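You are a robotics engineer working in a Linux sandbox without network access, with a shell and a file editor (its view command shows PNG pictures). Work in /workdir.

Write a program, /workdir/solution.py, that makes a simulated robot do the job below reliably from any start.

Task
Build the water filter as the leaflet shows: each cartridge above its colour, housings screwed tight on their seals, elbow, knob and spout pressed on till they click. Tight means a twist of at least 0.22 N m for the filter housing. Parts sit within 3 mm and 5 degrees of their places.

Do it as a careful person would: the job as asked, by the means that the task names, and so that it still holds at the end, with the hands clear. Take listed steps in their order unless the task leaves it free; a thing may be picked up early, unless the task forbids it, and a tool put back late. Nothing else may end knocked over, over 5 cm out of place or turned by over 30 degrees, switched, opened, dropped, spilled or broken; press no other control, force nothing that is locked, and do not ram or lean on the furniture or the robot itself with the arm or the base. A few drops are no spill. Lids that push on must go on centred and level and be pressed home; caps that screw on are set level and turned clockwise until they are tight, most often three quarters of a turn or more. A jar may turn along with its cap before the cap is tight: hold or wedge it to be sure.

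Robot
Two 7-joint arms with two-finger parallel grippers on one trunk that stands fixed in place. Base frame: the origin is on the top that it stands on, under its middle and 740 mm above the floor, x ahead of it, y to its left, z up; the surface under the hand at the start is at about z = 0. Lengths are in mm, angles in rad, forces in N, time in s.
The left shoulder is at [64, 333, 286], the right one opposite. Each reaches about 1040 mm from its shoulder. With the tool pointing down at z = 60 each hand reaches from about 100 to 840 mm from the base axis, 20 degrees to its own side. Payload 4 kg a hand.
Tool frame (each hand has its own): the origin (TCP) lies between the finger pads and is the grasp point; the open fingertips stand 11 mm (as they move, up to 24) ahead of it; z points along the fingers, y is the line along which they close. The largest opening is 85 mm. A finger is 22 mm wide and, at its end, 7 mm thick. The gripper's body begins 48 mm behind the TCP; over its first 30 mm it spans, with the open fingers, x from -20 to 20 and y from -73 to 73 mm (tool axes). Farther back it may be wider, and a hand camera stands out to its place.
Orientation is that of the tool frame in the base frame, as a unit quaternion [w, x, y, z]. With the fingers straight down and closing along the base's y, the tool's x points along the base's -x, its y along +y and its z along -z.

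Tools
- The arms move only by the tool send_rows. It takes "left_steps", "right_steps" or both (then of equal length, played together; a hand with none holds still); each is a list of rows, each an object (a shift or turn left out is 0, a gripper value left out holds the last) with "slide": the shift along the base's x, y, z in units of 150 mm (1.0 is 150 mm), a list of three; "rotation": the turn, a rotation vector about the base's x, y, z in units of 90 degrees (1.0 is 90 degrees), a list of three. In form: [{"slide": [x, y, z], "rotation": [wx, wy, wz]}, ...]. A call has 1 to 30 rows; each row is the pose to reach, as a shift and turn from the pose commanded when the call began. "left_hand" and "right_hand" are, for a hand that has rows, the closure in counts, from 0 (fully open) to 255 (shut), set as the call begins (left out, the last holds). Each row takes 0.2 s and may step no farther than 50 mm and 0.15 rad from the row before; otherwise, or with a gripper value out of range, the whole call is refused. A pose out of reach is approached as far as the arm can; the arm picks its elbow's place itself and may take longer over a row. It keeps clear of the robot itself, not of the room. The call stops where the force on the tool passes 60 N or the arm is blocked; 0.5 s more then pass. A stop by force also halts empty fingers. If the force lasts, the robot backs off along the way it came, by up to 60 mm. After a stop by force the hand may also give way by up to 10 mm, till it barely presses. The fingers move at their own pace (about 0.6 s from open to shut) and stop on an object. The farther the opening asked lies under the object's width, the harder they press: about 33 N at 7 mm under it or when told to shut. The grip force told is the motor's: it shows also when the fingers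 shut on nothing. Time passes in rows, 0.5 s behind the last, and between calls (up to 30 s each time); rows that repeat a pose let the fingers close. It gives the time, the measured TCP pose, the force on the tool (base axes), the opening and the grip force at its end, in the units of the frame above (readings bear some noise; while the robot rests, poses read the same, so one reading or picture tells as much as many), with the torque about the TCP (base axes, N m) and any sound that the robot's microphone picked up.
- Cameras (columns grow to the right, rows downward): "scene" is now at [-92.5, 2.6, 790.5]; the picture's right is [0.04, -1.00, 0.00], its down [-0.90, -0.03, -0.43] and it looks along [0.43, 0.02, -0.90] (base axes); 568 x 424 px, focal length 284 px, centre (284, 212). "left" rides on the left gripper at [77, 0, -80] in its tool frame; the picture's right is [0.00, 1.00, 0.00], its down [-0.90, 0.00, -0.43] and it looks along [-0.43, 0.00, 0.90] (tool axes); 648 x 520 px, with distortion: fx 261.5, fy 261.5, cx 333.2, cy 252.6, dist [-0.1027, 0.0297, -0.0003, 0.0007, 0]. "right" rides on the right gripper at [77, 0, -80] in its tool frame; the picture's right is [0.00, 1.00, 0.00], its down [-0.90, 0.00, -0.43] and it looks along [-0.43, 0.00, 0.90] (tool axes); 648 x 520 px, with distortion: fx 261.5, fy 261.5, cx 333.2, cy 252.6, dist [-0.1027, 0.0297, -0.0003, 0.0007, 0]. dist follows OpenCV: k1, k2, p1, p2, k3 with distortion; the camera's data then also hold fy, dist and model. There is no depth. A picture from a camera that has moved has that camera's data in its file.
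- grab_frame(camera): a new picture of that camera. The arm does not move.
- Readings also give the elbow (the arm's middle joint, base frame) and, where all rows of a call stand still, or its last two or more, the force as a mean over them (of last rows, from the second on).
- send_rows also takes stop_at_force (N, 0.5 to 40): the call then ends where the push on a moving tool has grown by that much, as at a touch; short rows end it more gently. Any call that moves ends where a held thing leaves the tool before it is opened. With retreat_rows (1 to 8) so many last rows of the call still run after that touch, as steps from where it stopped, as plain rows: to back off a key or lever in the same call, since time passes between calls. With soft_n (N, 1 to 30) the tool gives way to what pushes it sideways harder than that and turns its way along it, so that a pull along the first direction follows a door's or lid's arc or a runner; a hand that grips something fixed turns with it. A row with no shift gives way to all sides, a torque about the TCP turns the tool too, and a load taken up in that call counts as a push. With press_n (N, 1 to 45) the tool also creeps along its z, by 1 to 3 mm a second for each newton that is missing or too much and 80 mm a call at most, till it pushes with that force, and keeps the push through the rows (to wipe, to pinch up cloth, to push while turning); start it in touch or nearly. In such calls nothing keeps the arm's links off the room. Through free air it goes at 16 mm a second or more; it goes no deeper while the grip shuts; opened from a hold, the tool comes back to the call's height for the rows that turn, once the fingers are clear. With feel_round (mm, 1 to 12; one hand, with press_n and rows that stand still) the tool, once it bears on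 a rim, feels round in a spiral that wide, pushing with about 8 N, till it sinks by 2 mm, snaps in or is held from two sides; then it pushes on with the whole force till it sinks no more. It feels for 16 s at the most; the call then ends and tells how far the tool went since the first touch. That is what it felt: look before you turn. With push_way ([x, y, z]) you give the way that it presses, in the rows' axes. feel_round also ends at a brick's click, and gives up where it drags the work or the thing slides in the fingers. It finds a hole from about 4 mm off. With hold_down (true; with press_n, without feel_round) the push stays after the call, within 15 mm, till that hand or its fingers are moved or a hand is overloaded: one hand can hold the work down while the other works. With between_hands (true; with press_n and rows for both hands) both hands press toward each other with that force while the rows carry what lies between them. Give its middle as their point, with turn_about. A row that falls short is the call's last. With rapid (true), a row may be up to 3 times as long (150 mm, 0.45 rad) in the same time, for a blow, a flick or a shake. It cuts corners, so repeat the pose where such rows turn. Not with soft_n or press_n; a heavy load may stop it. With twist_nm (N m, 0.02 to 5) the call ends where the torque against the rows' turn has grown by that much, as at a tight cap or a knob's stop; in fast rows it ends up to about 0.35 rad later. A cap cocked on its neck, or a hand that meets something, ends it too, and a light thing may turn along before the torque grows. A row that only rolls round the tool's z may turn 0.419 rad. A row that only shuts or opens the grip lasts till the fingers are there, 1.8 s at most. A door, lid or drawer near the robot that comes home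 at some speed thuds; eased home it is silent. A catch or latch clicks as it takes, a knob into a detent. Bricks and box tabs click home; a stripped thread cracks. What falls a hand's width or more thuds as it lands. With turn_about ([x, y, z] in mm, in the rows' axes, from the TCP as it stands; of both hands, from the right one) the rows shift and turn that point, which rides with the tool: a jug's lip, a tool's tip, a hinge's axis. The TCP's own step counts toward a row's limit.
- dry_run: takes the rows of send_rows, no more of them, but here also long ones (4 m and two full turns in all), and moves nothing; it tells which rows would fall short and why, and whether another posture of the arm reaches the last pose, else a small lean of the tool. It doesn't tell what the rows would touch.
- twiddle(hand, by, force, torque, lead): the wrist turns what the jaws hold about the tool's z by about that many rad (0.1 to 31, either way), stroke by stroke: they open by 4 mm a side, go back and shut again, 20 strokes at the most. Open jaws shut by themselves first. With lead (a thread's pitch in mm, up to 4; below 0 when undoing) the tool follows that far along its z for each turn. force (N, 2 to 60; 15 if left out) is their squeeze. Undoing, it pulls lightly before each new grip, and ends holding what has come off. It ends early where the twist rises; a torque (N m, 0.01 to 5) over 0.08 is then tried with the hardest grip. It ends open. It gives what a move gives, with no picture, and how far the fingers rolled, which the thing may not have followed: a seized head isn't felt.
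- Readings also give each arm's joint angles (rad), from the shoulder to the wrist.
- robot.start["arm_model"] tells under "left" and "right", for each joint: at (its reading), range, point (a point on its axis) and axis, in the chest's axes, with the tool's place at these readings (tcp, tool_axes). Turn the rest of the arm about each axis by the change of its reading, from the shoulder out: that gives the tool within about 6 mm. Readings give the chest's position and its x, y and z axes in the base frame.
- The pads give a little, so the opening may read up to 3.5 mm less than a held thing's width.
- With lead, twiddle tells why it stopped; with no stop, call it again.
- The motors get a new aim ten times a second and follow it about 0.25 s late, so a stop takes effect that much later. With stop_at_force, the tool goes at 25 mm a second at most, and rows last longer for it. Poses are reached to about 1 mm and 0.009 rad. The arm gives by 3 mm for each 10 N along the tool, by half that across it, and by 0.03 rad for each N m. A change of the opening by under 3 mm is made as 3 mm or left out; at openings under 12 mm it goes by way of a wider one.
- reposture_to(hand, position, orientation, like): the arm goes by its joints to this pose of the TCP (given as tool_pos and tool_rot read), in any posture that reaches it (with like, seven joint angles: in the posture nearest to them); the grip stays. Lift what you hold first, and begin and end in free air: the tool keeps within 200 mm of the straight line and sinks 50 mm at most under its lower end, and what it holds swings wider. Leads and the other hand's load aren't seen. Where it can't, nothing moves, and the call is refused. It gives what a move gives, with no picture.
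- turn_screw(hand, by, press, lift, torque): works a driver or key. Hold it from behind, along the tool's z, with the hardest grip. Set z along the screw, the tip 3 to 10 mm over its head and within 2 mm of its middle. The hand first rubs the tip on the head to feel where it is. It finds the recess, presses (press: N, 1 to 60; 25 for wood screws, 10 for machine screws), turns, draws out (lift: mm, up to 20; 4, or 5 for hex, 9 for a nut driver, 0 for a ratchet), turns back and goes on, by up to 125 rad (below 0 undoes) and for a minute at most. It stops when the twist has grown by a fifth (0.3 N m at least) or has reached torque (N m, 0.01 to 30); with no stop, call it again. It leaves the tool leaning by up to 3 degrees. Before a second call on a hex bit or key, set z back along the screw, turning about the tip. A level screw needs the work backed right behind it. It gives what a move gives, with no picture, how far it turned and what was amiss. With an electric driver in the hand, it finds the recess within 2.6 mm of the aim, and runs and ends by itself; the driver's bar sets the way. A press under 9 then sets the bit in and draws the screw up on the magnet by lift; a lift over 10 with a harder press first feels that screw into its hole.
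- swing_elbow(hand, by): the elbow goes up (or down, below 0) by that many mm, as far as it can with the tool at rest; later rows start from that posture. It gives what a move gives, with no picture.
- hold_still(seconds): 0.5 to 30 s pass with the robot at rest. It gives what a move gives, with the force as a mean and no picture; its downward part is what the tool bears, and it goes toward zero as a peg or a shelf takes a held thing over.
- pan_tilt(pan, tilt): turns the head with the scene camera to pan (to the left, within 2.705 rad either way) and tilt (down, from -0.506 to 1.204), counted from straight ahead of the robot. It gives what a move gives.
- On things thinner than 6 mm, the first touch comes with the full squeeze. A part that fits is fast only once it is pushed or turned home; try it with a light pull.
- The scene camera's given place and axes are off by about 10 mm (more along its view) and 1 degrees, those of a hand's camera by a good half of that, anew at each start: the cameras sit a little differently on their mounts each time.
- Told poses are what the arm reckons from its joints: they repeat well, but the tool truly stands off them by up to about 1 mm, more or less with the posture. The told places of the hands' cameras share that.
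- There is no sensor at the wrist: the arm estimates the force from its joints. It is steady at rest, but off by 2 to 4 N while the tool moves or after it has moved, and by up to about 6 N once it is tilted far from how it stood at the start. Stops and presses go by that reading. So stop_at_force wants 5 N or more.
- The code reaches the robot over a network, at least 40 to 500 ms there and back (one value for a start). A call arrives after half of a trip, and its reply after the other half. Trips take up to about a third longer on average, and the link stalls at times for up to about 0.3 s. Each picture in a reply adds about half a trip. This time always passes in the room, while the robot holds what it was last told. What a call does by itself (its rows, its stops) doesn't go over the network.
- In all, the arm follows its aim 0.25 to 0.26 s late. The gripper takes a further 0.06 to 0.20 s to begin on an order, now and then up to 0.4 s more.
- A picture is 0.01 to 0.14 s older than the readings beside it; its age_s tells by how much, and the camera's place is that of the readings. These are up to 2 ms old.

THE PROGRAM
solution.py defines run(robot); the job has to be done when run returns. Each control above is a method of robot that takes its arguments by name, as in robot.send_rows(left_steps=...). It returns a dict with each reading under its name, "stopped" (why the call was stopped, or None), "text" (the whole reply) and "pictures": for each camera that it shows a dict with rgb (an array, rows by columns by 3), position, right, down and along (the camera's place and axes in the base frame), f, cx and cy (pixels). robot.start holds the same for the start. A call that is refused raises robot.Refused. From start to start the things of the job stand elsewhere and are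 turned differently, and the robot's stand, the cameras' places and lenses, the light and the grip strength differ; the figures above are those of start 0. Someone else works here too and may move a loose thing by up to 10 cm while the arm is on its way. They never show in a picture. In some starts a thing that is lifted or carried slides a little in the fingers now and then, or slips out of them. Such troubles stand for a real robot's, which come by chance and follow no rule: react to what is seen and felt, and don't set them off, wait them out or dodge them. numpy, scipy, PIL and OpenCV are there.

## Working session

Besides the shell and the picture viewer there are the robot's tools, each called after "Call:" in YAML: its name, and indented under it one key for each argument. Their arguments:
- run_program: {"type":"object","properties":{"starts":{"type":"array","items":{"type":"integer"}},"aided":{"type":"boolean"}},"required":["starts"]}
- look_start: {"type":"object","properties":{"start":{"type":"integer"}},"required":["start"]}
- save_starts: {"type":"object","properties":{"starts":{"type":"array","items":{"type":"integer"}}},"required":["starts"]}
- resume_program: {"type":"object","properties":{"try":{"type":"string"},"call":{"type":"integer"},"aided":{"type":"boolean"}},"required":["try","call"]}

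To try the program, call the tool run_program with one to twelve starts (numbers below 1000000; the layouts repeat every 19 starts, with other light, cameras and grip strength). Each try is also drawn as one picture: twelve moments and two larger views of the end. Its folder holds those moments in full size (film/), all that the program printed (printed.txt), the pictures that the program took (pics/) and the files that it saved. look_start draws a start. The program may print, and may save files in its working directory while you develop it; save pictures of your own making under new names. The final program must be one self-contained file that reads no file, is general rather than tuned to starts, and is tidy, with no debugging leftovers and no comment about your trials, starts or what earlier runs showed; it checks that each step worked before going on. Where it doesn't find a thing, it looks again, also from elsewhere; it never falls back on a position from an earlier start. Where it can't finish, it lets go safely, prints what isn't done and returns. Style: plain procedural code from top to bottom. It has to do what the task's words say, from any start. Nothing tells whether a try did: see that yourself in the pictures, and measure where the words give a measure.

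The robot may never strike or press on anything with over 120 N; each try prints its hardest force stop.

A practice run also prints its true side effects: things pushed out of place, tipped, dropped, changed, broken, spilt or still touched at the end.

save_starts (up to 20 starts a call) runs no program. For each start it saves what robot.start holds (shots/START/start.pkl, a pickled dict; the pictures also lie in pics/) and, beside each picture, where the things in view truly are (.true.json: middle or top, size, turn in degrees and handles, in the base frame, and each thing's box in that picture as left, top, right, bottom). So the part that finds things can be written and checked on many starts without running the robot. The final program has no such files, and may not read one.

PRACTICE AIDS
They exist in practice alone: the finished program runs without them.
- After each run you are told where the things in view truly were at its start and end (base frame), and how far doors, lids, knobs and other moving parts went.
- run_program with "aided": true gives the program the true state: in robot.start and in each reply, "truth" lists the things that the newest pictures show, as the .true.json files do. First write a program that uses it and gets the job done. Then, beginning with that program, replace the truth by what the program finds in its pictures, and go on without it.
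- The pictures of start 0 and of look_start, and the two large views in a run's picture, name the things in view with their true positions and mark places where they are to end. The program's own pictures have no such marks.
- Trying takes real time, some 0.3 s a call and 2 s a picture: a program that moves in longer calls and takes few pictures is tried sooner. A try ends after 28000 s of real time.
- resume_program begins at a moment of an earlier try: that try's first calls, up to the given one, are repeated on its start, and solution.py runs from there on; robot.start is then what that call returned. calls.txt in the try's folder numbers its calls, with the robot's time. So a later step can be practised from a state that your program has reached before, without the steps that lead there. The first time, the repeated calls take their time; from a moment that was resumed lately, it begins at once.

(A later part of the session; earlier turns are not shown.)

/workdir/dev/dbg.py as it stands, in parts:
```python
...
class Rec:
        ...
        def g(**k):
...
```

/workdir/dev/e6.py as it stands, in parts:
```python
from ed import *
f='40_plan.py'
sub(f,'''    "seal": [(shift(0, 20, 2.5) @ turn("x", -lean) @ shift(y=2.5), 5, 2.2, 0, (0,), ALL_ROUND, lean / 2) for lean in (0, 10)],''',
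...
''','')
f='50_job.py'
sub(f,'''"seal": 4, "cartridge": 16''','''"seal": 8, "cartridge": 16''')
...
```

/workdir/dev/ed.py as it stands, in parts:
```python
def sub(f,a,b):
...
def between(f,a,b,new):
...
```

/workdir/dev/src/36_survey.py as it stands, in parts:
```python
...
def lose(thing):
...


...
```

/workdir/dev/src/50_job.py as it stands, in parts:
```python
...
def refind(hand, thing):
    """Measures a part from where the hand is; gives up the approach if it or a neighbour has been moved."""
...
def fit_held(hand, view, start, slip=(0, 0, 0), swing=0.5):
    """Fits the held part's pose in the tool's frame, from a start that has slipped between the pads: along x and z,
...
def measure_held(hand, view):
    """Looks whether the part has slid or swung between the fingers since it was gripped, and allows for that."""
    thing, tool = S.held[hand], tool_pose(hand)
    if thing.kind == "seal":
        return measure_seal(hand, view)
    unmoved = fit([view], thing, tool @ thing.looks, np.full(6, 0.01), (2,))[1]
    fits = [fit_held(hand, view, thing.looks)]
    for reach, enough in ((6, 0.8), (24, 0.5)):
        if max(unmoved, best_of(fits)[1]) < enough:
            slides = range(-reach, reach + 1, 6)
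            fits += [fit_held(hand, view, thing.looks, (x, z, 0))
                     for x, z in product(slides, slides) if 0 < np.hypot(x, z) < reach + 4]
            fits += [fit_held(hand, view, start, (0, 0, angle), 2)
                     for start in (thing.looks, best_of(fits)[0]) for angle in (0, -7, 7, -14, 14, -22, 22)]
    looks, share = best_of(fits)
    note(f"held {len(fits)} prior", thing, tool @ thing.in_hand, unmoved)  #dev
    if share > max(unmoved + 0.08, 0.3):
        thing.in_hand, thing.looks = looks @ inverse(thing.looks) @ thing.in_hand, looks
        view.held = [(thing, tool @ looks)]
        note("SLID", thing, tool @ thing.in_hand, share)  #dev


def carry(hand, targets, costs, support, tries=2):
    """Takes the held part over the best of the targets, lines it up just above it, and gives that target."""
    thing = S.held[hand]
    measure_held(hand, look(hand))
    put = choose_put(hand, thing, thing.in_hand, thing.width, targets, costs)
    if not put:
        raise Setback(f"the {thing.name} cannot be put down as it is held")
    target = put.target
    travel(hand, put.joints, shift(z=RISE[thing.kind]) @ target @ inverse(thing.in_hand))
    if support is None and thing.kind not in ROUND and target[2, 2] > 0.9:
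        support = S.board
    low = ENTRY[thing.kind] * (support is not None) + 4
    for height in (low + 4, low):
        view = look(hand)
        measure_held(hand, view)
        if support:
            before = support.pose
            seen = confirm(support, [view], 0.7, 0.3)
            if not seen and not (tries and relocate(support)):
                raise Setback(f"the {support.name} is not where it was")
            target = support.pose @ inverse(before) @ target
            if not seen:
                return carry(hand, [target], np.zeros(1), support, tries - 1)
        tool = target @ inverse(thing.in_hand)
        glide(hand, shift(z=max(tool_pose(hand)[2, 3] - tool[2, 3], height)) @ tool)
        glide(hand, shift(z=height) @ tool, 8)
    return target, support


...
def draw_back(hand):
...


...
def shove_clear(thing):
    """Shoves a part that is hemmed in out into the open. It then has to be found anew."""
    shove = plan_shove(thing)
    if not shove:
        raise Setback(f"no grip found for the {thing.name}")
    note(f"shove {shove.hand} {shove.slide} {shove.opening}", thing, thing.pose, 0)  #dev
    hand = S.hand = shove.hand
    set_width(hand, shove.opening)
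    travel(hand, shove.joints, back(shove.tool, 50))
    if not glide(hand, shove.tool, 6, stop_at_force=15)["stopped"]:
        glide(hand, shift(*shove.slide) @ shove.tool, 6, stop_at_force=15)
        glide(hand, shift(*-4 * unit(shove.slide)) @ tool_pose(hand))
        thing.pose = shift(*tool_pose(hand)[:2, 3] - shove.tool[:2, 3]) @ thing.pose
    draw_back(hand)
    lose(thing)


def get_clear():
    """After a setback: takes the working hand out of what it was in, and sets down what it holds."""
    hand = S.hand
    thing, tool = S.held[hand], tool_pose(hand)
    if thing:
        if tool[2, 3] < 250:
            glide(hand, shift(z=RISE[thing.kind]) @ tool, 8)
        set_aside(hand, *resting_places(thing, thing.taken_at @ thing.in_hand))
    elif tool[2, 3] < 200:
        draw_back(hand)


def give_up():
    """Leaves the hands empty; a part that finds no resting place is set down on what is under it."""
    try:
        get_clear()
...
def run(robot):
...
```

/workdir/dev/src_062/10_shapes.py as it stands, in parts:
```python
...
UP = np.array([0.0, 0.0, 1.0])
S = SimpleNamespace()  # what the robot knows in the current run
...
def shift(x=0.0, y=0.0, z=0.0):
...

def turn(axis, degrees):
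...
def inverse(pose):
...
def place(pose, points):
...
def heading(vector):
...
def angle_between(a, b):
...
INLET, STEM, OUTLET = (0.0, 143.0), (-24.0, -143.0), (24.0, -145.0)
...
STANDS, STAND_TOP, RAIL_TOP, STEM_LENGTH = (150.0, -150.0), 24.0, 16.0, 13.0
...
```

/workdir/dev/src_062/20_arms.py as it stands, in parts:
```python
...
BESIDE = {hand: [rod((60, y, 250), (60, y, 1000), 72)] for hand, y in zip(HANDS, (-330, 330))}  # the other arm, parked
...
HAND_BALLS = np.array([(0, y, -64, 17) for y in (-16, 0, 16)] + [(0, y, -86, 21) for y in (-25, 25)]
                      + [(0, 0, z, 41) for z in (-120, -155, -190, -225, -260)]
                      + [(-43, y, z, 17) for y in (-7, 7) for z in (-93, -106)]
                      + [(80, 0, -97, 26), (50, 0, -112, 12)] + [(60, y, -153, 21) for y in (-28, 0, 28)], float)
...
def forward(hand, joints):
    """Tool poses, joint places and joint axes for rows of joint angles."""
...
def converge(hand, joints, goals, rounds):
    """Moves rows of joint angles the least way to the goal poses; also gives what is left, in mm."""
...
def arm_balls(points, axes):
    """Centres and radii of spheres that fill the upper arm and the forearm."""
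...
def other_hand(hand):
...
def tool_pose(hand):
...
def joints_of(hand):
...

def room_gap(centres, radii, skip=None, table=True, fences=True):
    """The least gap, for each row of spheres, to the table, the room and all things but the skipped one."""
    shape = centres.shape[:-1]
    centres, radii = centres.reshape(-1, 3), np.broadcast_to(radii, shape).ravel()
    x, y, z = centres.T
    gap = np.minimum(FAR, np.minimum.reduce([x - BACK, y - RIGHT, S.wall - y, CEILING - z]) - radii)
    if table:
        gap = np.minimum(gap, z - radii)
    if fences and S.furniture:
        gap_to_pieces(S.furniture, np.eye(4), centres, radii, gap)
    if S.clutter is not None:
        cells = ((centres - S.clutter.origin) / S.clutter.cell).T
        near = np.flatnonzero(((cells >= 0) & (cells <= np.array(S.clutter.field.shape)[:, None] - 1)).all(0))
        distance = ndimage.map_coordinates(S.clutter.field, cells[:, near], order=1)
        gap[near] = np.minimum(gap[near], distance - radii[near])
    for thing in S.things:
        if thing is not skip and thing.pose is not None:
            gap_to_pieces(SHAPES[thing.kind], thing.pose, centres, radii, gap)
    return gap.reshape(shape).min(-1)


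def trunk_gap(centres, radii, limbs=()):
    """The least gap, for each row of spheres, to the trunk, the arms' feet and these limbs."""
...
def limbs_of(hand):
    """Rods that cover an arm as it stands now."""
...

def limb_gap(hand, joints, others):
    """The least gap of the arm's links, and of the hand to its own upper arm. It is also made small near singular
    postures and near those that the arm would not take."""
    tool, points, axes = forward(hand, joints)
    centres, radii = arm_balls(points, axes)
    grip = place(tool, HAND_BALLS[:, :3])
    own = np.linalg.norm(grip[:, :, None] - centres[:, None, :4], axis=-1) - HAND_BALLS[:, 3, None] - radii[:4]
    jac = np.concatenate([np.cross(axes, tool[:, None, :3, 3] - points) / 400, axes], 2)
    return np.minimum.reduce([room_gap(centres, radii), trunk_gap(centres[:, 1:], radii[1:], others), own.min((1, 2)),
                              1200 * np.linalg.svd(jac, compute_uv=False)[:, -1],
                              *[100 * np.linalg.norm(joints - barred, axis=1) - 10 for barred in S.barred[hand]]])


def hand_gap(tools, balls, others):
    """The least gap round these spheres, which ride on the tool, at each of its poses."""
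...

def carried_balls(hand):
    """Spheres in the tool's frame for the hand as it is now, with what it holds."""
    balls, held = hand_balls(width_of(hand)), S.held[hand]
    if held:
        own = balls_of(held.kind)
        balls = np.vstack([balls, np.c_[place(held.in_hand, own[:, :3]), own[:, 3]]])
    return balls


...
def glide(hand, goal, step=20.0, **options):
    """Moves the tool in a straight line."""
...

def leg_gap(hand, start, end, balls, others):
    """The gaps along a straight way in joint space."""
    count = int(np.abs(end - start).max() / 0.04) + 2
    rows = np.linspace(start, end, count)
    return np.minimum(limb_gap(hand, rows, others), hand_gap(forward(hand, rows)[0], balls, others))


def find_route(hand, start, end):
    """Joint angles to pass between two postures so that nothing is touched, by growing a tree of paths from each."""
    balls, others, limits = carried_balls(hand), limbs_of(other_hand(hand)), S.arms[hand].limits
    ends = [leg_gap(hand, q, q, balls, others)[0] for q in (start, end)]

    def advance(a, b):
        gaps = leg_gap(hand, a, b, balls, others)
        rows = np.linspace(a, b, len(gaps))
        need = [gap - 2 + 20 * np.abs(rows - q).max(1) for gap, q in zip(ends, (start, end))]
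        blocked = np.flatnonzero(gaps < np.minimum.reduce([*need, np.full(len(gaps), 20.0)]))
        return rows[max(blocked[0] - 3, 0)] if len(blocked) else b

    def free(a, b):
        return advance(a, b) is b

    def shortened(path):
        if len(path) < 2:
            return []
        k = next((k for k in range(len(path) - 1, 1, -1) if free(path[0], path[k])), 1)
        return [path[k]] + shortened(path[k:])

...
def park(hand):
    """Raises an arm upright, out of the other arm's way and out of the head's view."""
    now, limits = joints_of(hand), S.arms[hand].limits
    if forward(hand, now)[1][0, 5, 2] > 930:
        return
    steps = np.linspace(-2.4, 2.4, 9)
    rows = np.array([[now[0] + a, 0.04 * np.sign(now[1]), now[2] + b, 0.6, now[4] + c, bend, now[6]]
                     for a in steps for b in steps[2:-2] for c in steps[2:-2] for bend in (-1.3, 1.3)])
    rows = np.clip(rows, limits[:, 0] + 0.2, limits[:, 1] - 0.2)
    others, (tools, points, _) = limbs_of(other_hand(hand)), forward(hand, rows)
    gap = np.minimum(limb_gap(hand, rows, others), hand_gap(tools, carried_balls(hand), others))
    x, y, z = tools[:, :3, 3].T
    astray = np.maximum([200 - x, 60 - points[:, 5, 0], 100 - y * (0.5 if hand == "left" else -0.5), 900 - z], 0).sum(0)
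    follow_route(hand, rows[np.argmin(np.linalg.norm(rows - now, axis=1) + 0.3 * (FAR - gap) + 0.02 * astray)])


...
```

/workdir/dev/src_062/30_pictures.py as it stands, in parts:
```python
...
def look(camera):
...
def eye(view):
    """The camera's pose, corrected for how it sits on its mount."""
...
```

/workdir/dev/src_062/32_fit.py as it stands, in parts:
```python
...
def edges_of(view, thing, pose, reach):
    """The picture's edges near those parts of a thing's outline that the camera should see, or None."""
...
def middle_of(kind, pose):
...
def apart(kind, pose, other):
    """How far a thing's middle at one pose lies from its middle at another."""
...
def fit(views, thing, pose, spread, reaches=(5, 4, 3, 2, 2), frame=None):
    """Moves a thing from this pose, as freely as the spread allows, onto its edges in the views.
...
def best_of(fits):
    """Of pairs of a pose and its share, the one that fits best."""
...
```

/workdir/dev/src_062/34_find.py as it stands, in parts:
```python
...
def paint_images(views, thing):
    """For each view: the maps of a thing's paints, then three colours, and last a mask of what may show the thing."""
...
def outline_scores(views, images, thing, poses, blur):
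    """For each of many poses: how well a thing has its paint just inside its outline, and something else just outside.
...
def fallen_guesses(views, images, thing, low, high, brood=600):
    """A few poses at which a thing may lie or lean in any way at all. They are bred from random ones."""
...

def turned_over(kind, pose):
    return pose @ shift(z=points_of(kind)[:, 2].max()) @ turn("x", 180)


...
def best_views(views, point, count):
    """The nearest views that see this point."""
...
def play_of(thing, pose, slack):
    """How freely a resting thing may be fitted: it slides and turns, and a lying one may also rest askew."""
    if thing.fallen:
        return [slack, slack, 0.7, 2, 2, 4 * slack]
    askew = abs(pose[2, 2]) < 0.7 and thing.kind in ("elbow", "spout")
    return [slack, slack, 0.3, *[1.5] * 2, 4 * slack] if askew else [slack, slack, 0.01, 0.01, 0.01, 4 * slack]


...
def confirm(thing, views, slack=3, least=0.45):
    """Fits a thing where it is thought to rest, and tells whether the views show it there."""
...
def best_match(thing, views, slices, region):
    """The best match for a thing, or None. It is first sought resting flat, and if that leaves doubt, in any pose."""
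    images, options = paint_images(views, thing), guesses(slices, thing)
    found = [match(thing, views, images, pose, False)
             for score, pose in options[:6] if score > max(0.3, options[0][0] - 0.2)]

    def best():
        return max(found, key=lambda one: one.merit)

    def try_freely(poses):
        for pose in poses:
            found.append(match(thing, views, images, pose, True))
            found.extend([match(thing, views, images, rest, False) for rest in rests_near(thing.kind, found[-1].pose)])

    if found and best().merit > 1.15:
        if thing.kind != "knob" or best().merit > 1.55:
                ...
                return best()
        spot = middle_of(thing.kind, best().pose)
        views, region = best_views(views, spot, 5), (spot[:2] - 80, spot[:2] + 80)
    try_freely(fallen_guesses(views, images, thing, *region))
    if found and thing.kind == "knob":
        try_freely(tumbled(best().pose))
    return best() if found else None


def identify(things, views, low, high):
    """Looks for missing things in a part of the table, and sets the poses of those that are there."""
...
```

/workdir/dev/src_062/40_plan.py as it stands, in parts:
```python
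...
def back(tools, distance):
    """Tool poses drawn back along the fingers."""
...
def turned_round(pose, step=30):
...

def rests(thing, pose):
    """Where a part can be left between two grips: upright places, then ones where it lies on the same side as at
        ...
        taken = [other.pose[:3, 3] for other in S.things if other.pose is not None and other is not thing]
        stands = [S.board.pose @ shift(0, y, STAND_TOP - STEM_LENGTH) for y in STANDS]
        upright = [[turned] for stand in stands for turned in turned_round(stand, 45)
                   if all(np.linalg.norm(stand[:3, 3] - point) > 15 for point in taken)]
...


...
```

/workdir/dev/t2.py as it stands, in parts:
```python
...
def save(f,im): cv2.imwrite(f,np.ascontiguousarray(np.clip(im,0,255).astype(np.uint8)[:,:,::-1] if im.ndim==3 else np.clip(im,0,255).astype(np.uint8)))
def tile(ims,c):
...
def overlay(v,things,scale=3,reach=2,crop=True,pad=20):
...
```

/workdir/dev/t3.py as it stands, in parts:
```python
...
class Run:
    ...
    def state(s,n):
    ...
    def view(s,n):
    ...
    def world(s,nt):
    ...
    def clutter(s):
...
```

View /tmp/a.png

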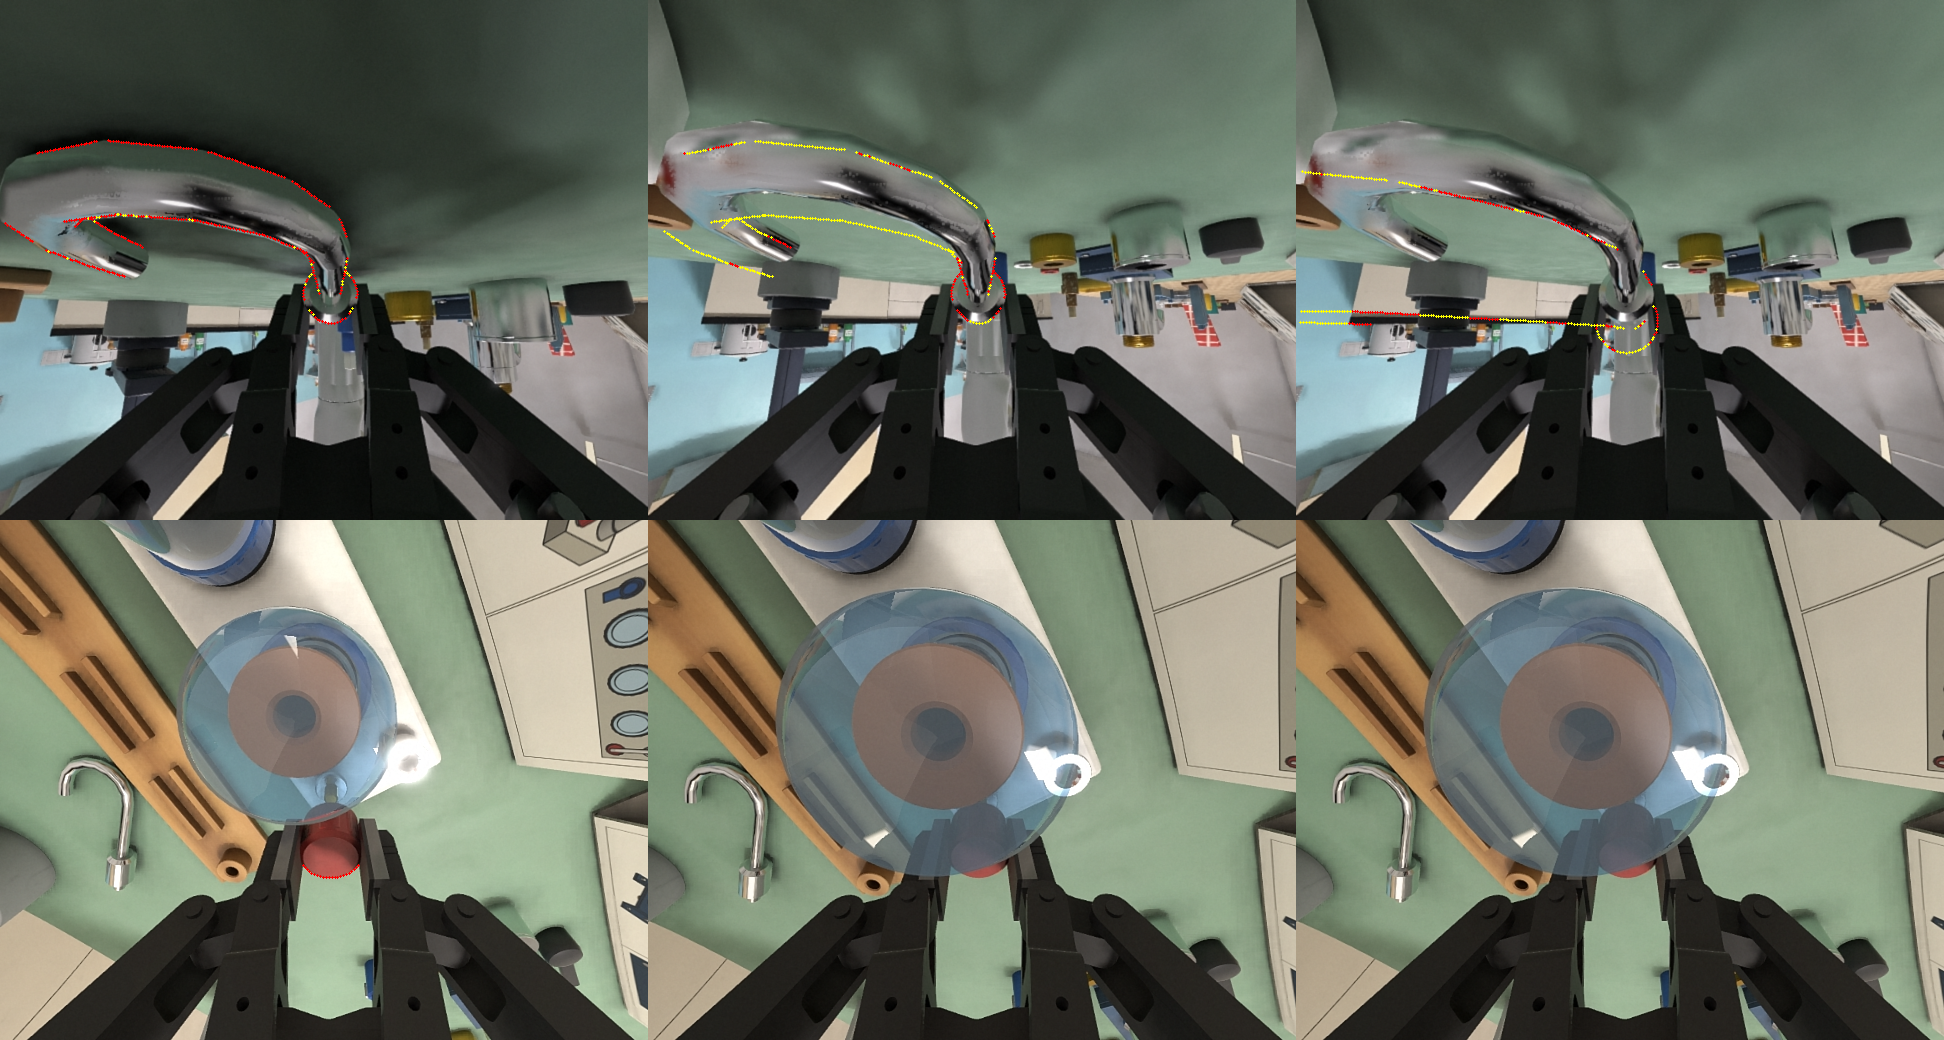

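```bash
cd /workdir/dev; cat t1.py | head -20; cp -r src src_065; cat > /tmp/e.py <<'E'
from ed import *
between('50_job.py','    unmoved = fit([view], thing, tool @ thing.looks','def carry(','''    if not edges_of(view, thing, tool @ thing.looks, 2):  # it is hidden
        return
    unmoved = fit([view], thing, tool @ thing.looks, np.full(6, 0.01), (2,))[1]
    fits = [fit_held(hand, view, thing.looks)]
    for reach, enough in ((6, 0.8), (24, 0.5)):
        if max(unmoved, best_of(fits)[1]) < enough:
            slides = range(-reach, reach + 1, 6)
            fits += [fit_held(hand, view, thing.looks, (x, z, 0))
                     for x, z in product(slides, slides) if 0 < np.hypot(x, z) < reach + 4]
            fits += [fit_held(hand, view, start, (0, 0, way * angle), 2) for start in (thing.looks, best_of(fits)[0])
                     for angle in (0.7, 2, 4, 7, 14, 22) for way in (1, -1)]
    looks, share = best_of(fits)
    note(f"held {len(fits)} prior", thing, tool @ thing.in_hand, unmoved)  #dev
    if share > max(unmoved + 0.08, 0.3 + 0.012 * apart(thing.kind, looks, thing.looks)):
        thing.in_hand, thing.looks = looks @ inverse(thing.looks) @ thing.in_hand, looks
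        view.held = [(thing, tool @ looks)]
        note("SLID", thing, tool @ thing.in_hand, share)  #dev


''')
E
PYTHONPATH=. python /tmp/e.py; ./mk.sh
cat > a7.py <<'E'
# replay of measure_held over logged runs: a7.py kinds run...
import sys,time
exec(open('/workdir/dev/t3.py').read())
TRUE_NAME={'housing':'filter housing','white cartridge':'sediment cartridge','black cartridge':'carbon cartridge','orange cartridge':'mineral cartridge','knob':'valve knob','elbow':'inlet elbow','spout':'swivel spout'}
MID={'elbow':(8.75,0,21),'spout':(22.5,0,65),'housing':(0,0,46),'cartridge':(0,0,40),'knob':(0,0,11.5)}
last=[]
def note(text,thing=None,pose=None,share=0): last.append((text,share))
for name in sys.argv[2:]:
    r=Run(name); N=r.notes; cur=None
    for i,nt in enumerate(N):
        if nt['kind'] not in sys.argv[1].split(','): continue
        if nt['text']=='looks':
            (h,(_,_,ih,w)),=nt['held'].items(); r.state(nt['n']); cur=[ih,inverse(tool_pose(h))@nt['pose']]
        if nt['text'].startswith('held ') and 'prior' in nt['text'] and cur:
            r.world(nt); (h,_),=nt['held'].items(); t=S.held[h]; t.in_hand,t.looks=cur; v=r.view(nt['pic']); last.clear(); t0=time.time()
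            measure_held(h,v); cur=[t.in_hand,t.looks]
            old=N[i+1]['pose'] if i+1<len(N) and N[i+1]['text']=='SLID' else nt['pose']; new=tool_pose(h)@t.in_hand
            tr=[np.array(u['centre']) for u in v.truth or [] if u['name']==TRUE_NAME[t.name]]
            e=[min([np.linalg.norm((p@shift(*MID[t.kind]))[:3,3]-c) for c in tr] or [-1]) for p in (old,new)]
            stem=np.linalg.norm(old[:3,3]-new[:3,3])
            if abs(e[0]-e[1])>.7 or stem>1: print(name,nt['pic'],t.name,'old %.1f new %.1f stem moved %.1f'%(*e,stem),[(a,round(b,2)) for a,b in last],'%.1fs'%(time.time()-t0),flush=True)
E
time python a7.py spout,knob 065_start126 065_start135 065_start134 065_start132
```

```text
import glob,pickle,time,json,sys
src=''.join(open(f).read() for f in sorted(glob.glob(__import__('os').environ.get('SRC','/workdir/dev/src')+'/*.py')))+open('/workdir/dev/aid.py').read()
exec(src)
class R: pass
def load(n):
    r=R(); r.start=pickle.load(open(f'/workdir/shots/{n}/start.pkl','rb'))
    tr={}
    for c in ('scene','left','right'):
        for t in json.load(open(f'/workdir/shots/{n}/pics/000_{c}.true.json'))['things']: tr[(t['name'],tuple(t['centre']))]=t
    r.start['truth']=list(tr.values()); boot(r); truth_world(r); return r
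065_start126 1168 spout old 19.3 new 1.7 stem moved 16.4 [('held 125 prior', np.float32(0.26)), ('SLID', np.float64(0.43))] 10.6s
065_start126 1180 spout old 37.2 new 2.1 stem moved 35.0 [('held 33 prior', np.float32(0.38)), ('SLID', np.float64(0.63))] 3.2s
065_start126 1183 spout old 38.8 new 1.4 stem moved 34.5 [('held 33 prior', np.float32(0.24)), ('SLID', np.float64(0.57))] 3.3s
065_start126 1189 spout old 43.5 new 1.4 stem moved 31.6 [('held 125 prior', np.float32(0.22)), ('SLID', np.float64(0.44))] 14.2s
065_start126 1191 spout old 43.7 new 1.8 stem moved 31.6 [('held 33 prior', np.float32(0.54))] 5.8s
065_start126 1193 spout old 43.8 new 2.2 stem moved 31.3 [('held 33 prior', np.float32(0.49)), ('SLID', np.float64(0.58))] 4.2s
065_start126 1195 spout old 42.7 new 2.3 stem moved 31.3 [('held 33 prior', np.float32(0.57))] 3.1s
065_start126 1197 spout old 43.5 new 1.6 stem moved 31.3 [('held 33 prior', np.float32(0.54))] 3.8s
065_start126 1199 spout old 44.1 new 2.1 stem moved 31.3 [('held 33 prior', np.float32(0.47))] 4.0s
065_start126 1201 spout old 43.6 new 1.7 stem moved 31.2 [('held 33 prior', np.float32(0.41)), ('SLID', np.float64(0.54))] 3.2s
065_start126 1202 spout old 43.6 new 1.7 stem moved 31.2 [('held 33 prior', np.float32(0.52))] 2.8s
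065_start126 1203 spout old 43.6 new 1.7 stem moved 31.2 [('held 33 prior', np.float32(0.52))] 2.8s
065_start126 1204 spout old 43.6 new 1.7 stem moved 31.2 [('held 33 prior', np.float32(0.5))] 3.9s
065_start135 766 knob old 21.4 new 1.0 stem moved 21.5 [] 0.0s
real	2m48.262s
user	2m46.227s
sys	0m2.033s
```

```bash
cd /workdir/dev; grep -n "limb_gap\|hand_gap\|leg_gap\|fences" src/*.py a*.py x*.py | grep -v "^src/20_arms.py.*def " | cut -c1-170; grep -n "def twist" -A8 src/10_shapes.py; sed -n '/^110[5-9]/p;/^11[1-2][0-9]/p' ../runs/065_start134/dbg.txt | cut -c1-220
```

```text
src/20_arms.py:173:    if fences and S.furniture:
src/20_arms.py:249:            gap[keep] = np.minimum(gap[keep], limb_gap(hand, now[keep], BESIDE[hand]))
src/20_arms.py:308:    return np.minimum(limb_gap(hand, rows, others), hand_gap(forward(hand, rows)[0], balls, others))
src/20_arms.py:314:    ends = [leg_gap(hand, q, q, balls, others)[0] for q in (start, end)]
src/20_arms.py:317:        gaps = leg_gap(hand, a, b, balls, others)
src/20_arms.py:399:    gap = np.minimum(limb_gap(hand, rows, others), hand_gap(tools, carried_balls(hand), others))
src/20_arms.py:414:    gaps = hand_gap(poses, carried_balls(hand), BESIDE[hand])
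src/34_find.py:185:    gap = room_gap(place(poses, centres[::2]), radii[::2, 0], thing, fences=False)
src/34_find.py:199:    gap = room_gap(points[:, None], 0, thing, fences=False)
47:def twist(six):
48-    """The pose for a shift and a rotation vector, the latter in hundredths of a radian."""
49-    pose = shift(*six[:3])
50-    pose[:3, :3] = cv2.Rodrigues(np.asarray(six[3:6], float) / 100)[0]
51-    return pose
52-
53-
54-def inverse(pose):
55-    return np.linalg.inv(pose)
1106 p1106 2084.5 confirm spout 0.39 at 146.1,-253.3,76.0 tilt 0.0 yaw -98.4 | err 3.1,3.7,2.0 true tilt 5 yaw -7.0
1106 p1106 2084.5 SETBACK the spout is not where it was
```

```bash
cd /workdir/dev; cat > /tmp/e.py <<'E'
from ed import *
f='20_arms.py'
between(f,'def limb_gap(','def carried_balls','''def limb_gaps(hand, joints, others):
    """For rows of joint angles, the gaps round the arm's spheres and that of the hand to its own upper arm. Further
    gaps get small near singular postures and near those that the arm would not take."""
    tool, points, axes = forward(hand, joints)
    centres, radii = arm_balls(points, axes)
    grip = place(tool, HAND_BALLS[:, :3])
    own = np.linalg.norm(grip[:, :, None] - centres[:, None, :4], axis=-1) - HAND_BALLS[:, 3, None] - radii[:4]
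    jac = np.concatenate([np.cross(axes, tool[:, None, :3, 3] - points) / 400, axes], 2)
    centres, radii = centres[:, :, None], radii[:, None]
    return np.column_stack([room_gap(centres, radii), trunk_gap(centres[:, 1:], radii[1:], others), own.min((1, 2)),
                            1200 * np.linalg.svd(jac, compute_uv=False)[:, -1],
                            *[100 * np.linalg.norm(joints - barred, axis=1) - 10 for barred in S.barred[hand]]])


def hand_gaps(tools, balls, others):
    """The gaps round these spheres, which ride on the tool, at each of its poses."""
    centres = place(tools, balls[:, :3])[:, :, None]
    return np.minimum(room_gap(centres, balls[:, 3:]), trunk_gap(centres, balls[:, 3:], others))


def all_gaps(hand, joints, balls, others):
    return np.c_[limb_gaps(hand, joints, others), hand_gaps(forward(hand, joints)[0], balls, others)]


''')
sub(f,'limb_gap(hand, now[keep], BESIDE[hand]))','limb_gaps(hand, now[keep], BESIDE[hand]).min(1))')
between(f,'def leg_gap(','    def free(a, b)','''def find_route(hand, start, end):
    """Joint angles to pass between two postures so that nothing is touched, by growing a tree of paths from each.
    Near these two, the gaps may be as narrow as they are there."""
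    balls, others, limits = carried_balls(hand), limbs_of(other_hand(hand)), S.arms[hand].limits
    ends = [np.minimum(gaps, max(gaps.min(), 5)) for gaps in all_gaps(hand, np.array([start, end]), balls, others)]

    def advance(a, b):
        rows = np.linspace(a, b, int(np.abs(b - a).max() / 0.04) + 2)
        need = [gaps - 2 + 20 * np.abs(rows - q).max(1, keepdims=True) for gaps, q in zip(ends, (start, end))]
        blocked = np.flatnonzero((all_gaps(hand, rows, balls, others) < np.minimum(np.minimum(*need), 20)).any(1))
        return rows[max(blocked[0] - 3, 0)] if len(blocked) else b

''')
sub(f,'''    others, (tools, points, _) = limbs_of(other_hand(hand)), forward(hand, rows)
    gap = np.minimum(limb_gap(hand, rows, others), hand_gap(tools, carried_balls(hand), others))
''','''    gap = all_gaps(hand, rows, carried_balls(hand), limbs_of(other_hand(hand))).min(1)
    tools, points, _ = forward(hand, rows)
''')
sub(f,'gaps = hand_gap(poses, carried_balls(hand), BESIDE[hand])','gaps = hand_gaps(poses, carried_balls(hand), BESIDE[hand]).min(1)')
sub(f,'def room_gap(centres, radii, skip=None, table=True, fences=True):','def room_gap(centres, radii, skip=None, table=True, fences=True, clutter=True):')
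sub(f,'    if S.clutter is not None:\n        cells','    if clutter and S.clutter is not None:\n        cells')
f='34_find.py'
sub(f,'radii[::2, 0], thing, fences=False)','radii[::2, 0], thing, fences=False, clutter=False)')
sub(f,'''    askew = abs(pose[2, 2]) < 0.7 and thing.kind in ("elbow", "spout")
''','''    askew = thing.kind in ("elbow", "spout")
''')
sub(f,'''it slides and turns, and a lying one may also rest askew."""''','''it slides and turns, and one with a stem may also rest askew."""''')
sub(f,'''def turned_over(kind, pose):''','''def standing_guesses(views, thing, low, high):
    """The best poses at which the elbow or the spout may stand in the board's stands or the base's sockets."""
    holes = stands() + [S.base.pose @ shift(*socket, 37) for socket in (INLET, OUTLET)]
    fits = [fit(best_views(views, hole[:3, 3], 3), thing, pose, [0.7, 0.7, 0.7, 5, 5, 15], (6, 4, 2), hole)
            for hole in holes if (hole[:2, 3] > low).all() and (hole[:2, 3] < high).all()
            for pose in turned_round(hole, 15)]
    return [pose for pose, _ in sorted(fits, key=lambda pair: -pair[1])[:2]]


def turned_over(kind, pose):''')
sub(f,'''    try_freely(fallen_guesses(views, images, thing, *region))
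''','''    try_freely(fallen_guesses(views, images, thing, *region))
    if thing.kind in ("elbow", "spout") and thing.taken_at is not None:
        try_freely(standing_guesses(views, thing, *region))
''')
f='40_plan.py'
sub(f,'''def rests(thing, pose):''','''def stands():
    """The poses of a part whose stem is set into the board's stands."""
    return [S.board.pose @ shift(0, y, STAND_TOP - STEM_LENGTH) for y in STANDS]


def rests(thing, pose):''')
sub(f,'''        stands = [S.board.pose @ shift(0, y, STAND_TOP - STEM_LENGTH) for y in STANDS]
        upright = [[turned] for stand in stands for''','''        upright = [[turned] for stand in stands() for''')
f='50_job.py'
sub(f,'''    if not shove:
        raise''','''    if not shove:
        lose(thing)
        raise''')
sub(f,'''    elif tool[2, 3] < 200:
        draw_back(hand)
''','''    elif tool[2, 3] < 200:
        goals = np.array([back(tool, distance) for distance in (50, 35, 20)])
        joints = converge(hand, np.tile(joints_of(hand), (len(goals), 1)), goals, 6)[0]
        clear = all_gaps(hand, joints, carried_balls(hand), BESIDE[hand]).min(1) > 0
        if clear.any():
            glide(hand, goals[np.argmax(clear)], 10)
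''')
E
PYTHONPATH=. python /tmp/e.py; ./mk.sh
cat > /tmp/t.py <<'E'
import time
exec(open('/workdir/dev/t3.py').read())
def note(text,thing=None,pose=None,share=0):
    if pose is not None: print(text,thing.name,round(share,2),middle_of(thing.kind,pose).round(1),'tilt %.1f yaw %.1f'%(angle_between(pose[:3,2],UP),heading(pose[:3,0])))
r=Run('065_start134'); r.clutter(); nt=[n for n in r.notes if n['n']==1106][0]; r.world(nt); sp=S.things[-1]
for t in S.things[2:-1]: t.seat=inverse(S.base.pose)@t.pose
v=r.view(1106); print(confirm(sp,[v],least=.42))
sp.pose=None; sp.taken_at=np.eye(4); V=[r.view(p) for p in (1126,1141,1155,1160)]; spot=np.array([146,-253.])
t0=time.time(); identify([sp],V,spot-200,spot+200); print(time.time()-t0)
print([u for u in V[0].truth if 'spout' in u['name']])
# the way out
for n in (1106,1107):
    r.state(n); h='right'; g=all_gaps(h,joints_of(h)[None],carried_balls(h),BESIDE[h])[0]; print(n,g[:26].round(),g[26:].min())
r.state(1106); tool=tool_pose(h); goals = np.array([back(tool, distance) for distance in (50, 35, 20)])
joints = converge(h, np.tile(joints_of(h), (len(goals), 1)), goals, 6)[0]; print(all_gaps(h, joints, carried_balls(h), BESIDE[h]).min(1))
for n in range(1106,1127): print(n,r.L[n]['name'],r.L[n]['args'].get('hand'),np.round(r.L[n]['args'].get('like',0),2),(r.L[n]['out'] or {}).get('stopped'))
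E
python /tmp/t.py
```

```text
confirm spout 0.43 [ 147.6 -253.6   75.8] tilt 1.1 yaw -97.1
True
  guess 0.18 False spout 0.3 [ 332.3 -453.9   12.3] tilt 94.2 yaw 53.1
  guess 0.17 False spout 0.36 [ 288.6 -448.7   12.3] tilt 94.2 yaw -30.1
  guess 0.16 False spout 0.29 [ 307.5 -379.6   11.7] tilt 93.1 yaw -152.2
  guess 0.10 False spout 0.19 [297.8 -52.9  12.2] tilt 94.1 yaw -130.9
  guess 0.09 False spout 0.21 [ 347.3 -420.5   11.4] tilt 92.7 yaw 9.7
  guess 0.10 False spout 0.2 [ 327.6 -437.9   12.1] tilt 93.7 yaw 41.9
  guess 0.34 True spout 0.32 [320.5 -24.7  41.5] tilt 50.1 yaw 143.9
  guess 0.34 True spout 0.33 [320.9 -24.3  41.5] tilt 50.5 yaw 143.2
  guess 0.38 True spout 0.35 [322.7 -25.5  41.4] tilt 56.1 yaw 152.6
  guess 0.30 True spout 0.43 [329.8 -23.   39.4] tilt 51.6 yaw 135.4
  guess 0.21 True spout 0.5 [ 147.2 -253.1   75.7] tilt 2.0 yaw -96.5
  guess 0.23 True spout 0.52 [ 142.  -252.6   73.4] tilt 1.8 yaw -111.3
37.0461802482605
[{'name': 'swivel spout', 'centre': [143.0, -257.0, 74.0], 'size': [23.0, 68.0, 130.0], 'yaw': -7.0, 'tilt': 5, 'foot_top_z': [6.0, 142.0]}]
1106 [ 40.  40.  40.  40.  40.  40.  40.  40.  40.  29.   8.   8.  40.  40.  40.  40.  40.  40.  40.  40.  40.  40.  40. 106. 556.  40.] 35.645118713378906
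1107 [ 40.  40.  40.  40.  40.  40.  40.  40.  36.  13.  -6. -13.  40.  40.  40.  40.  40.  40.  40.  40.  40.  40.  40. 112. 548.  40.] 15.474140167236328
[-13.61  -8.84  -2.8 ]
1106 grab_frame None 0 None
1107 send_rows None 0 None
1108 reposture_to right [ 0.63  0.99  0.67  1.83  2.45 -1.49  0.28] None
1109 reposture_to right [ 0.6   0.9   0.59  1.86  2.27 -1.31  0.11] None
1110 reposture_to right [ 0.6   0.8   0.47  1.9   2.08 -1.2  -0.09] None
1111 reposture_to right [ 0.6   0.7   0.35  1.94  1.89 -1.1  -0.29] None
1112 reposture_to right [ 0.6   0.6   0.23  1.98  1.7  -0.99 -0.49] None
1113 reposture_to right [ 0.6   0.5   0.12  2.02  1.52 -0.89 -0.69] None
1114 reposture_to right [ 0.6   0.4  -0.    2.06  1.33 -0.78 -0.89] None
1115 reposture_to right [ 0.59  0.3  -0.12  2.1   1.14 -0.68 -1.09] None
1116 reposture_to right [ 0.59  0.2  -0.24  2.14  0.95 -0.57 -1.29] None
1117 reposture_to right [ 0.59  0.1  -0.35  2.18  0.76 -0.47 -1.49] None
1118 reposture_to right [ 0.59  0.   -0.47  2.22  0.57 -0.37 -1.68] None
1119 reposture_to right [ 0.59 -0.1  -0.59  2.26  0.38 -0.26 -1.88] None
1120 reposture_to right [ 0.59 -0.2  -0.7   2.3   0.19 -0.16 -2.08] None
1121 reposture_to right [ 0.59 -0.3  -0.82  2.34  0.   -0.05 -2.28] None
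1122 reposture_to right [ 0.49 -0.3  -0.77  2.32 -0.05  0.25 -2.27] None
1123 reposture_to right [ 0.39 -0.31 -0.71  2.29 -0.09  0.56 -2.26] None
1124 reposture_to right [ 0.28 -0.32 -0.65  2.27 -0.14  0.86 -2.26] None
1125 reposture_to right [ 0.18 -0.32 -0.59  2.25 -0.19  1.17 -2.25] None
1126 grab_frame None 0 None
```

```bash
cd /workdir/dev; cat > /tmp/t.py <<'E'
import time
exec(open('/workdir/dev/t3.py').read())
def pr(text,thing=None,pose=None,share=0):
    if pose is not None: print(text,thing.name,round(share,2),middle_of(thing.kind,pose).round(1),(pose@shift(22.5,0,65))[:3,3].round(1),'tilt %.1f dir %.0f yaw %.1f'%(angle_between(pose[:3,2],UP),heading(pose[:3,2]),heading(pose[:3,0])),pose[:3,3].round(1))
r=Run('065_start134'); r.clutter(); nt=[n for n in r.notes if n['n']==1160][0]; r.world(nt); sp=S.things[-1]
for t in S.things[2:-1]: t.seat=inverse(S.base.pose)@t.pose
sp.pose=None; V=[r.view(p) for p in (1126,1141,1155,1160)]; hole=stands()[1]; print(hole[:3,3]); images=paint_images(V,sp)
F=[]
for a in (-105,-97,-90):
  for d,lean in [(0,0)]+[(d,5) for d in range(0,360,45)]:
    p=shift(*hole[:3,3])@turn('z',a)@shift(z=13)@turn('z',d)@turn('y',lean)@turn('z',-d)@shift(z=-13)
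    F.append(fit(V,sp,p,[2,2,2,5,5,15],(6,4,3,2,2),hole))
F.sort(key=lambda f:-f[1])
for p,s in F[:8]: pr('%.2f'%outline_scores(V,images,sp,p[None],2.5)[0],sp,p,s)
sp.pose=F[0][0]; save('/tmp/a.png',tile([overlay(v,[sp],3) for v in V+[r.view(1106)]],5))
E
python /tmp/t.py
```

```text
[ 147.96 -229.74   11.  ]
0.29 spout 0.8 [ 146.7 -256.    74.1] [ 143.5 -256.8   73.5] tilt 5.3 dir -102 yaw -96.7 [ 147.3 -228.6   10.8]
0.30 spout 0.8 [ 146.9 -256.    74.3] [ 143.5 -256.8   73.7] tilt 5.3 dir -106 yaw -96.3 [ 147.6 -228.7   11. ]
0.24 spout 0.62 [ 142.4 -254.9   73.5] [ 139.9 -255.8   72.9] tilt 5.2 dir -85 yaw -106.5 [ 145.8 -228.5   10. ]
0.27 spout 0.62 [ 145.6 -255.6   73.8] [ 142.8 -256.5   73.2] tilt 6.2 dir -69 yaw -102.4 [ 145.2 -228.1   10.6]
0.18 spout 0.6 [ 146.7 -256.3   75.5] [ 147.8 -257.2   74.9] tilt 5.8 dir -100 yaw -85.5 [ 147.2 -228.4   12.4]
0.23 spout 0.55 [ 144.9 -255.7   74.8] [ 141.5 -256.4   74.2] tilt 6.2 dir -132 yaw -96.6 [ 148.8 -228.9   11.6]
0.23 spout 0.53 [ 147.  -254.2   73.1] [ 145.  -254.2   73.3] tilt 1.0 dir 161 yaw -93.4 [ 147.5 -232.1    8.2]
0.24 spout 0.52 [ 145.8 -254.5   76.6] [ 144.  -254.5   76.9] tilt 5.5 dir -179 yaw -85.4 [ 148.5 -232.    12. ]
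```

View /tmp/a.png

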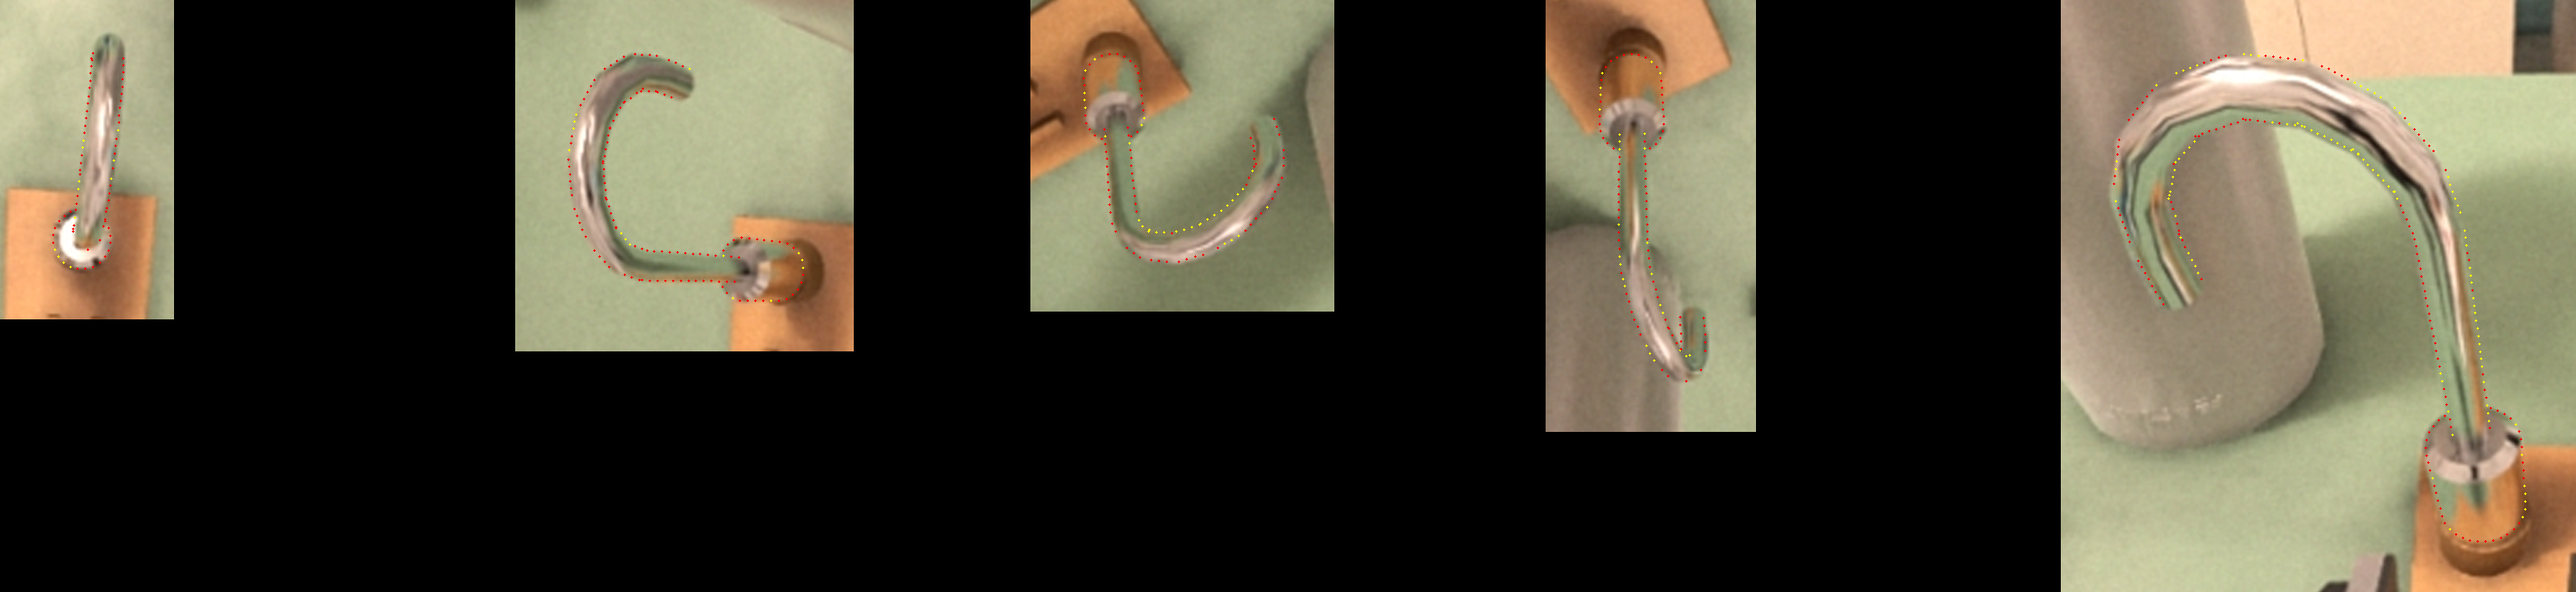

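```bash
cd /workdir/dev; cat > /tmp/e.py <<'E'
from ed import *
f='34_find.py'
between(f,'def standing_guesses(','def turned_over(','''def fit_standing(views, spout, poses):
    """The best fit of the spout with its stem in a hole, at one of these poses or leaning from it toward its hook."""
    return best_of([fit(best_views(views, pose[:3, 3], 4), spout, pose @ lean, [1, 1, 1, 5, 5, 15], (6, 4, 2, 2), pose)
                    for pose in poses for lean in (np.eye(4), shift(-1.2) @ turn("y", 5.3))])


''')
sub(f,'''    try_freely(fallen_guesses(views, images, thing, *region))
    if thing.kind in ("elbow", "spout") and thing.taken_at is not None:
        try_freely(standing_guesses(views, thing, *region))
''','''    for hole in stands() + [S.base.pose @ shift(*OUTLET, 39)] if thing.kind == "spout" else ():
        if thing.last_seen is not None and np.linalg.norm(hole[:2, 3] - thing.last_seen) < 80:
            pose, share = fit_standing(views, thing, turned_round(hole, 10))
            note("  standing", thing, pose, share)  #dev
            found.append(SimpleNamespace(merit=2 * share * (share > 0.58), pose=pose, fallen=True))
    try_freely(fallen_guesses(views, images, thing, *region))
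''')
sub(f,'''    askew = thing.kind in ("elbow", "spout")
''','''    askew = thing.kind == "spout" or thing.kind == "elbow" and abs(pose[2, 2]) < 0.7
''')
sub(f,'''it slides and turns, and one with a stem may also rest askew."""''','''it slides and turns; the spout and a lying elbow also rest askew."""''')
f='50_job.py'
sub(f,'''    draw_back(hand)
    refind(hand, thing)
''','''    draw_back(hand)
    if thing.kind == "spout" and support:
        thing.pose = fit_standing([look(hand)], thing, [target @ turn("z", angle) for angle in (0, -5, 5)])[0]
    refind(hand, thing)
''')
E
PYTHONPATH=. python /tmp/e.py; ./mk.sh; awk 'length>120' src/*.py | grep -v '#dev'
cat > /tmp/t.py <<'E'
import time
exec(open('/workdir/dev/t3.py').read())
def note(text,thing=None,pose=None,share=0):
    if pose is not None: print(text,thing.name,round(share,2),(pose@shift(22.5,0,65))[:3,3].round(1),'tilt %.1f yaw %.1f'%(angle_between(pose[:3,2],UP),heading(pose[:3,0])))
for run,n in (('065_start134',1106),('055_start108',1136),('048_start1',2178)):
    r=Run(run); r.clutter(); N=r.notes; i=[k for k,t in enumerate(N) if t['n']==n][0]; r.world(N[i]); sp=S.things[-1]; target=sp.pose
    for t in S.things[2:-1]: t.seat=inverse(S.base.pose)@t.pose
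    v=r.view(n); sp.pose,sh=fit_standing([v],sp,[target @ turn("z", angle) for angle in (0, -5, 5)]); note('st',sp,sp.pose,sh); print(confirm(sp,[v],least=.42),[(u['centre'],u['tilt']) for u in v.truth if 'spout' in u['name']])
r=Run('065_start134'); r.clutter(); nt=[n for n in r.notes if n['n']==1160][0]; r.world(nt); sp=S.things[-1]
for t in S.things[2:-1]: t.seat=inverse(S.base.pose)@t.pose
sp.pose=None; V=[r.view(p) for p in (1126,1141,1155,1160)]; spot=sp.last_seen=np.array([146,-253.])
t0=time.time(); identify([sp],V,spot-200,spot+200); print(time.time()-t0)
sp.pose=None
for hole in (stands()[0],S.base.pose@shift(*OUTLET,39)): note('empty',sp,*fit_standing(V,sp,turned_round(hole,10)))
E
python /tmp/t.py
```

```text
st spout 0.84 [ 142.8 -257.4   72.8] tilt 5.7 yaw -96.9
confirm spout 0.84 [ 142.8 -257.4   72.8] tilt 5.6 yaw -96.9
True [([143.0, -257.0, 74.0], 5)]
st spout 0.64 [182.3 248.2  74.1] tilt 1.5 yaw -178.4
confirm spout 0.64 [182.3 247.3  74.1] tilt 2.5 yaw -179.4
True [([183.0, 247.0, 75.0], 0)]
st spout 0.83 [ 148.  -258.    72.8] tilt 5.8 yaw -89.0
confirm spout 0.78 [ 146.5 -258.    72.8] tilt 5.6 yaw -89.8
True [([143.0, -258.0, 74.0], 6)]
  guess 0.18 False spout 0.3 [ 339.7 -450.7    8.9] tilt 94.2 yaw 53.1
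  guess 0.17 False spout 0.36 [ 291.  -454.4    8.9] tilt 94.2 yaw -30.1
  guess 0.16 False spout 0.29 [ 295.6 -383.2    8.8] tilt 93.1 yaw -152.2
  guess 0.10 False spout 0.19 [294.  -63.8   8.8] tilt 94.1 yaw -130.9
  guess 0.09 False spout 0.21 [ 348.7 -419.3    8.8] tilt 92.7 yaw 9.7
  guess 0.10 False spout 0.2 [ 331.1 -429.     8.8] tilt 93.7 yaw 41.9
  standing spout 0.79 [ 143.4 -256.7   73.2] tilt 5.4 yaw -97.0
  guess 0.28 True spout 0.34 [312.2 -39.   41.4] tilt 51.9 yaw -126.8
  guess 0.26 True spout 0.36 [311.2 -33.8  33.1] tilt 59.1 yaw -136.4
  guess 0.35 True spout 0.44 [318.1 -39.5  24.1] tilt 52.4 yaw -159.5
  guess 0.39 True spout 0.42 [326.5 -12.7  45.1] tilt 102.7 yaw -138.2
taken 1.58 True spout 0 [ 143.4 -256.7   73.2] tilt 5.4 yaw -97.0
34.333699464797974
empty spout 0.31 [175.8  41.   71.4] tilt 8.5 yaw -70.7
empty spout 0.27 [ 292.1 -106.3  102.7] tilt 5.8 yaw 82.9
```

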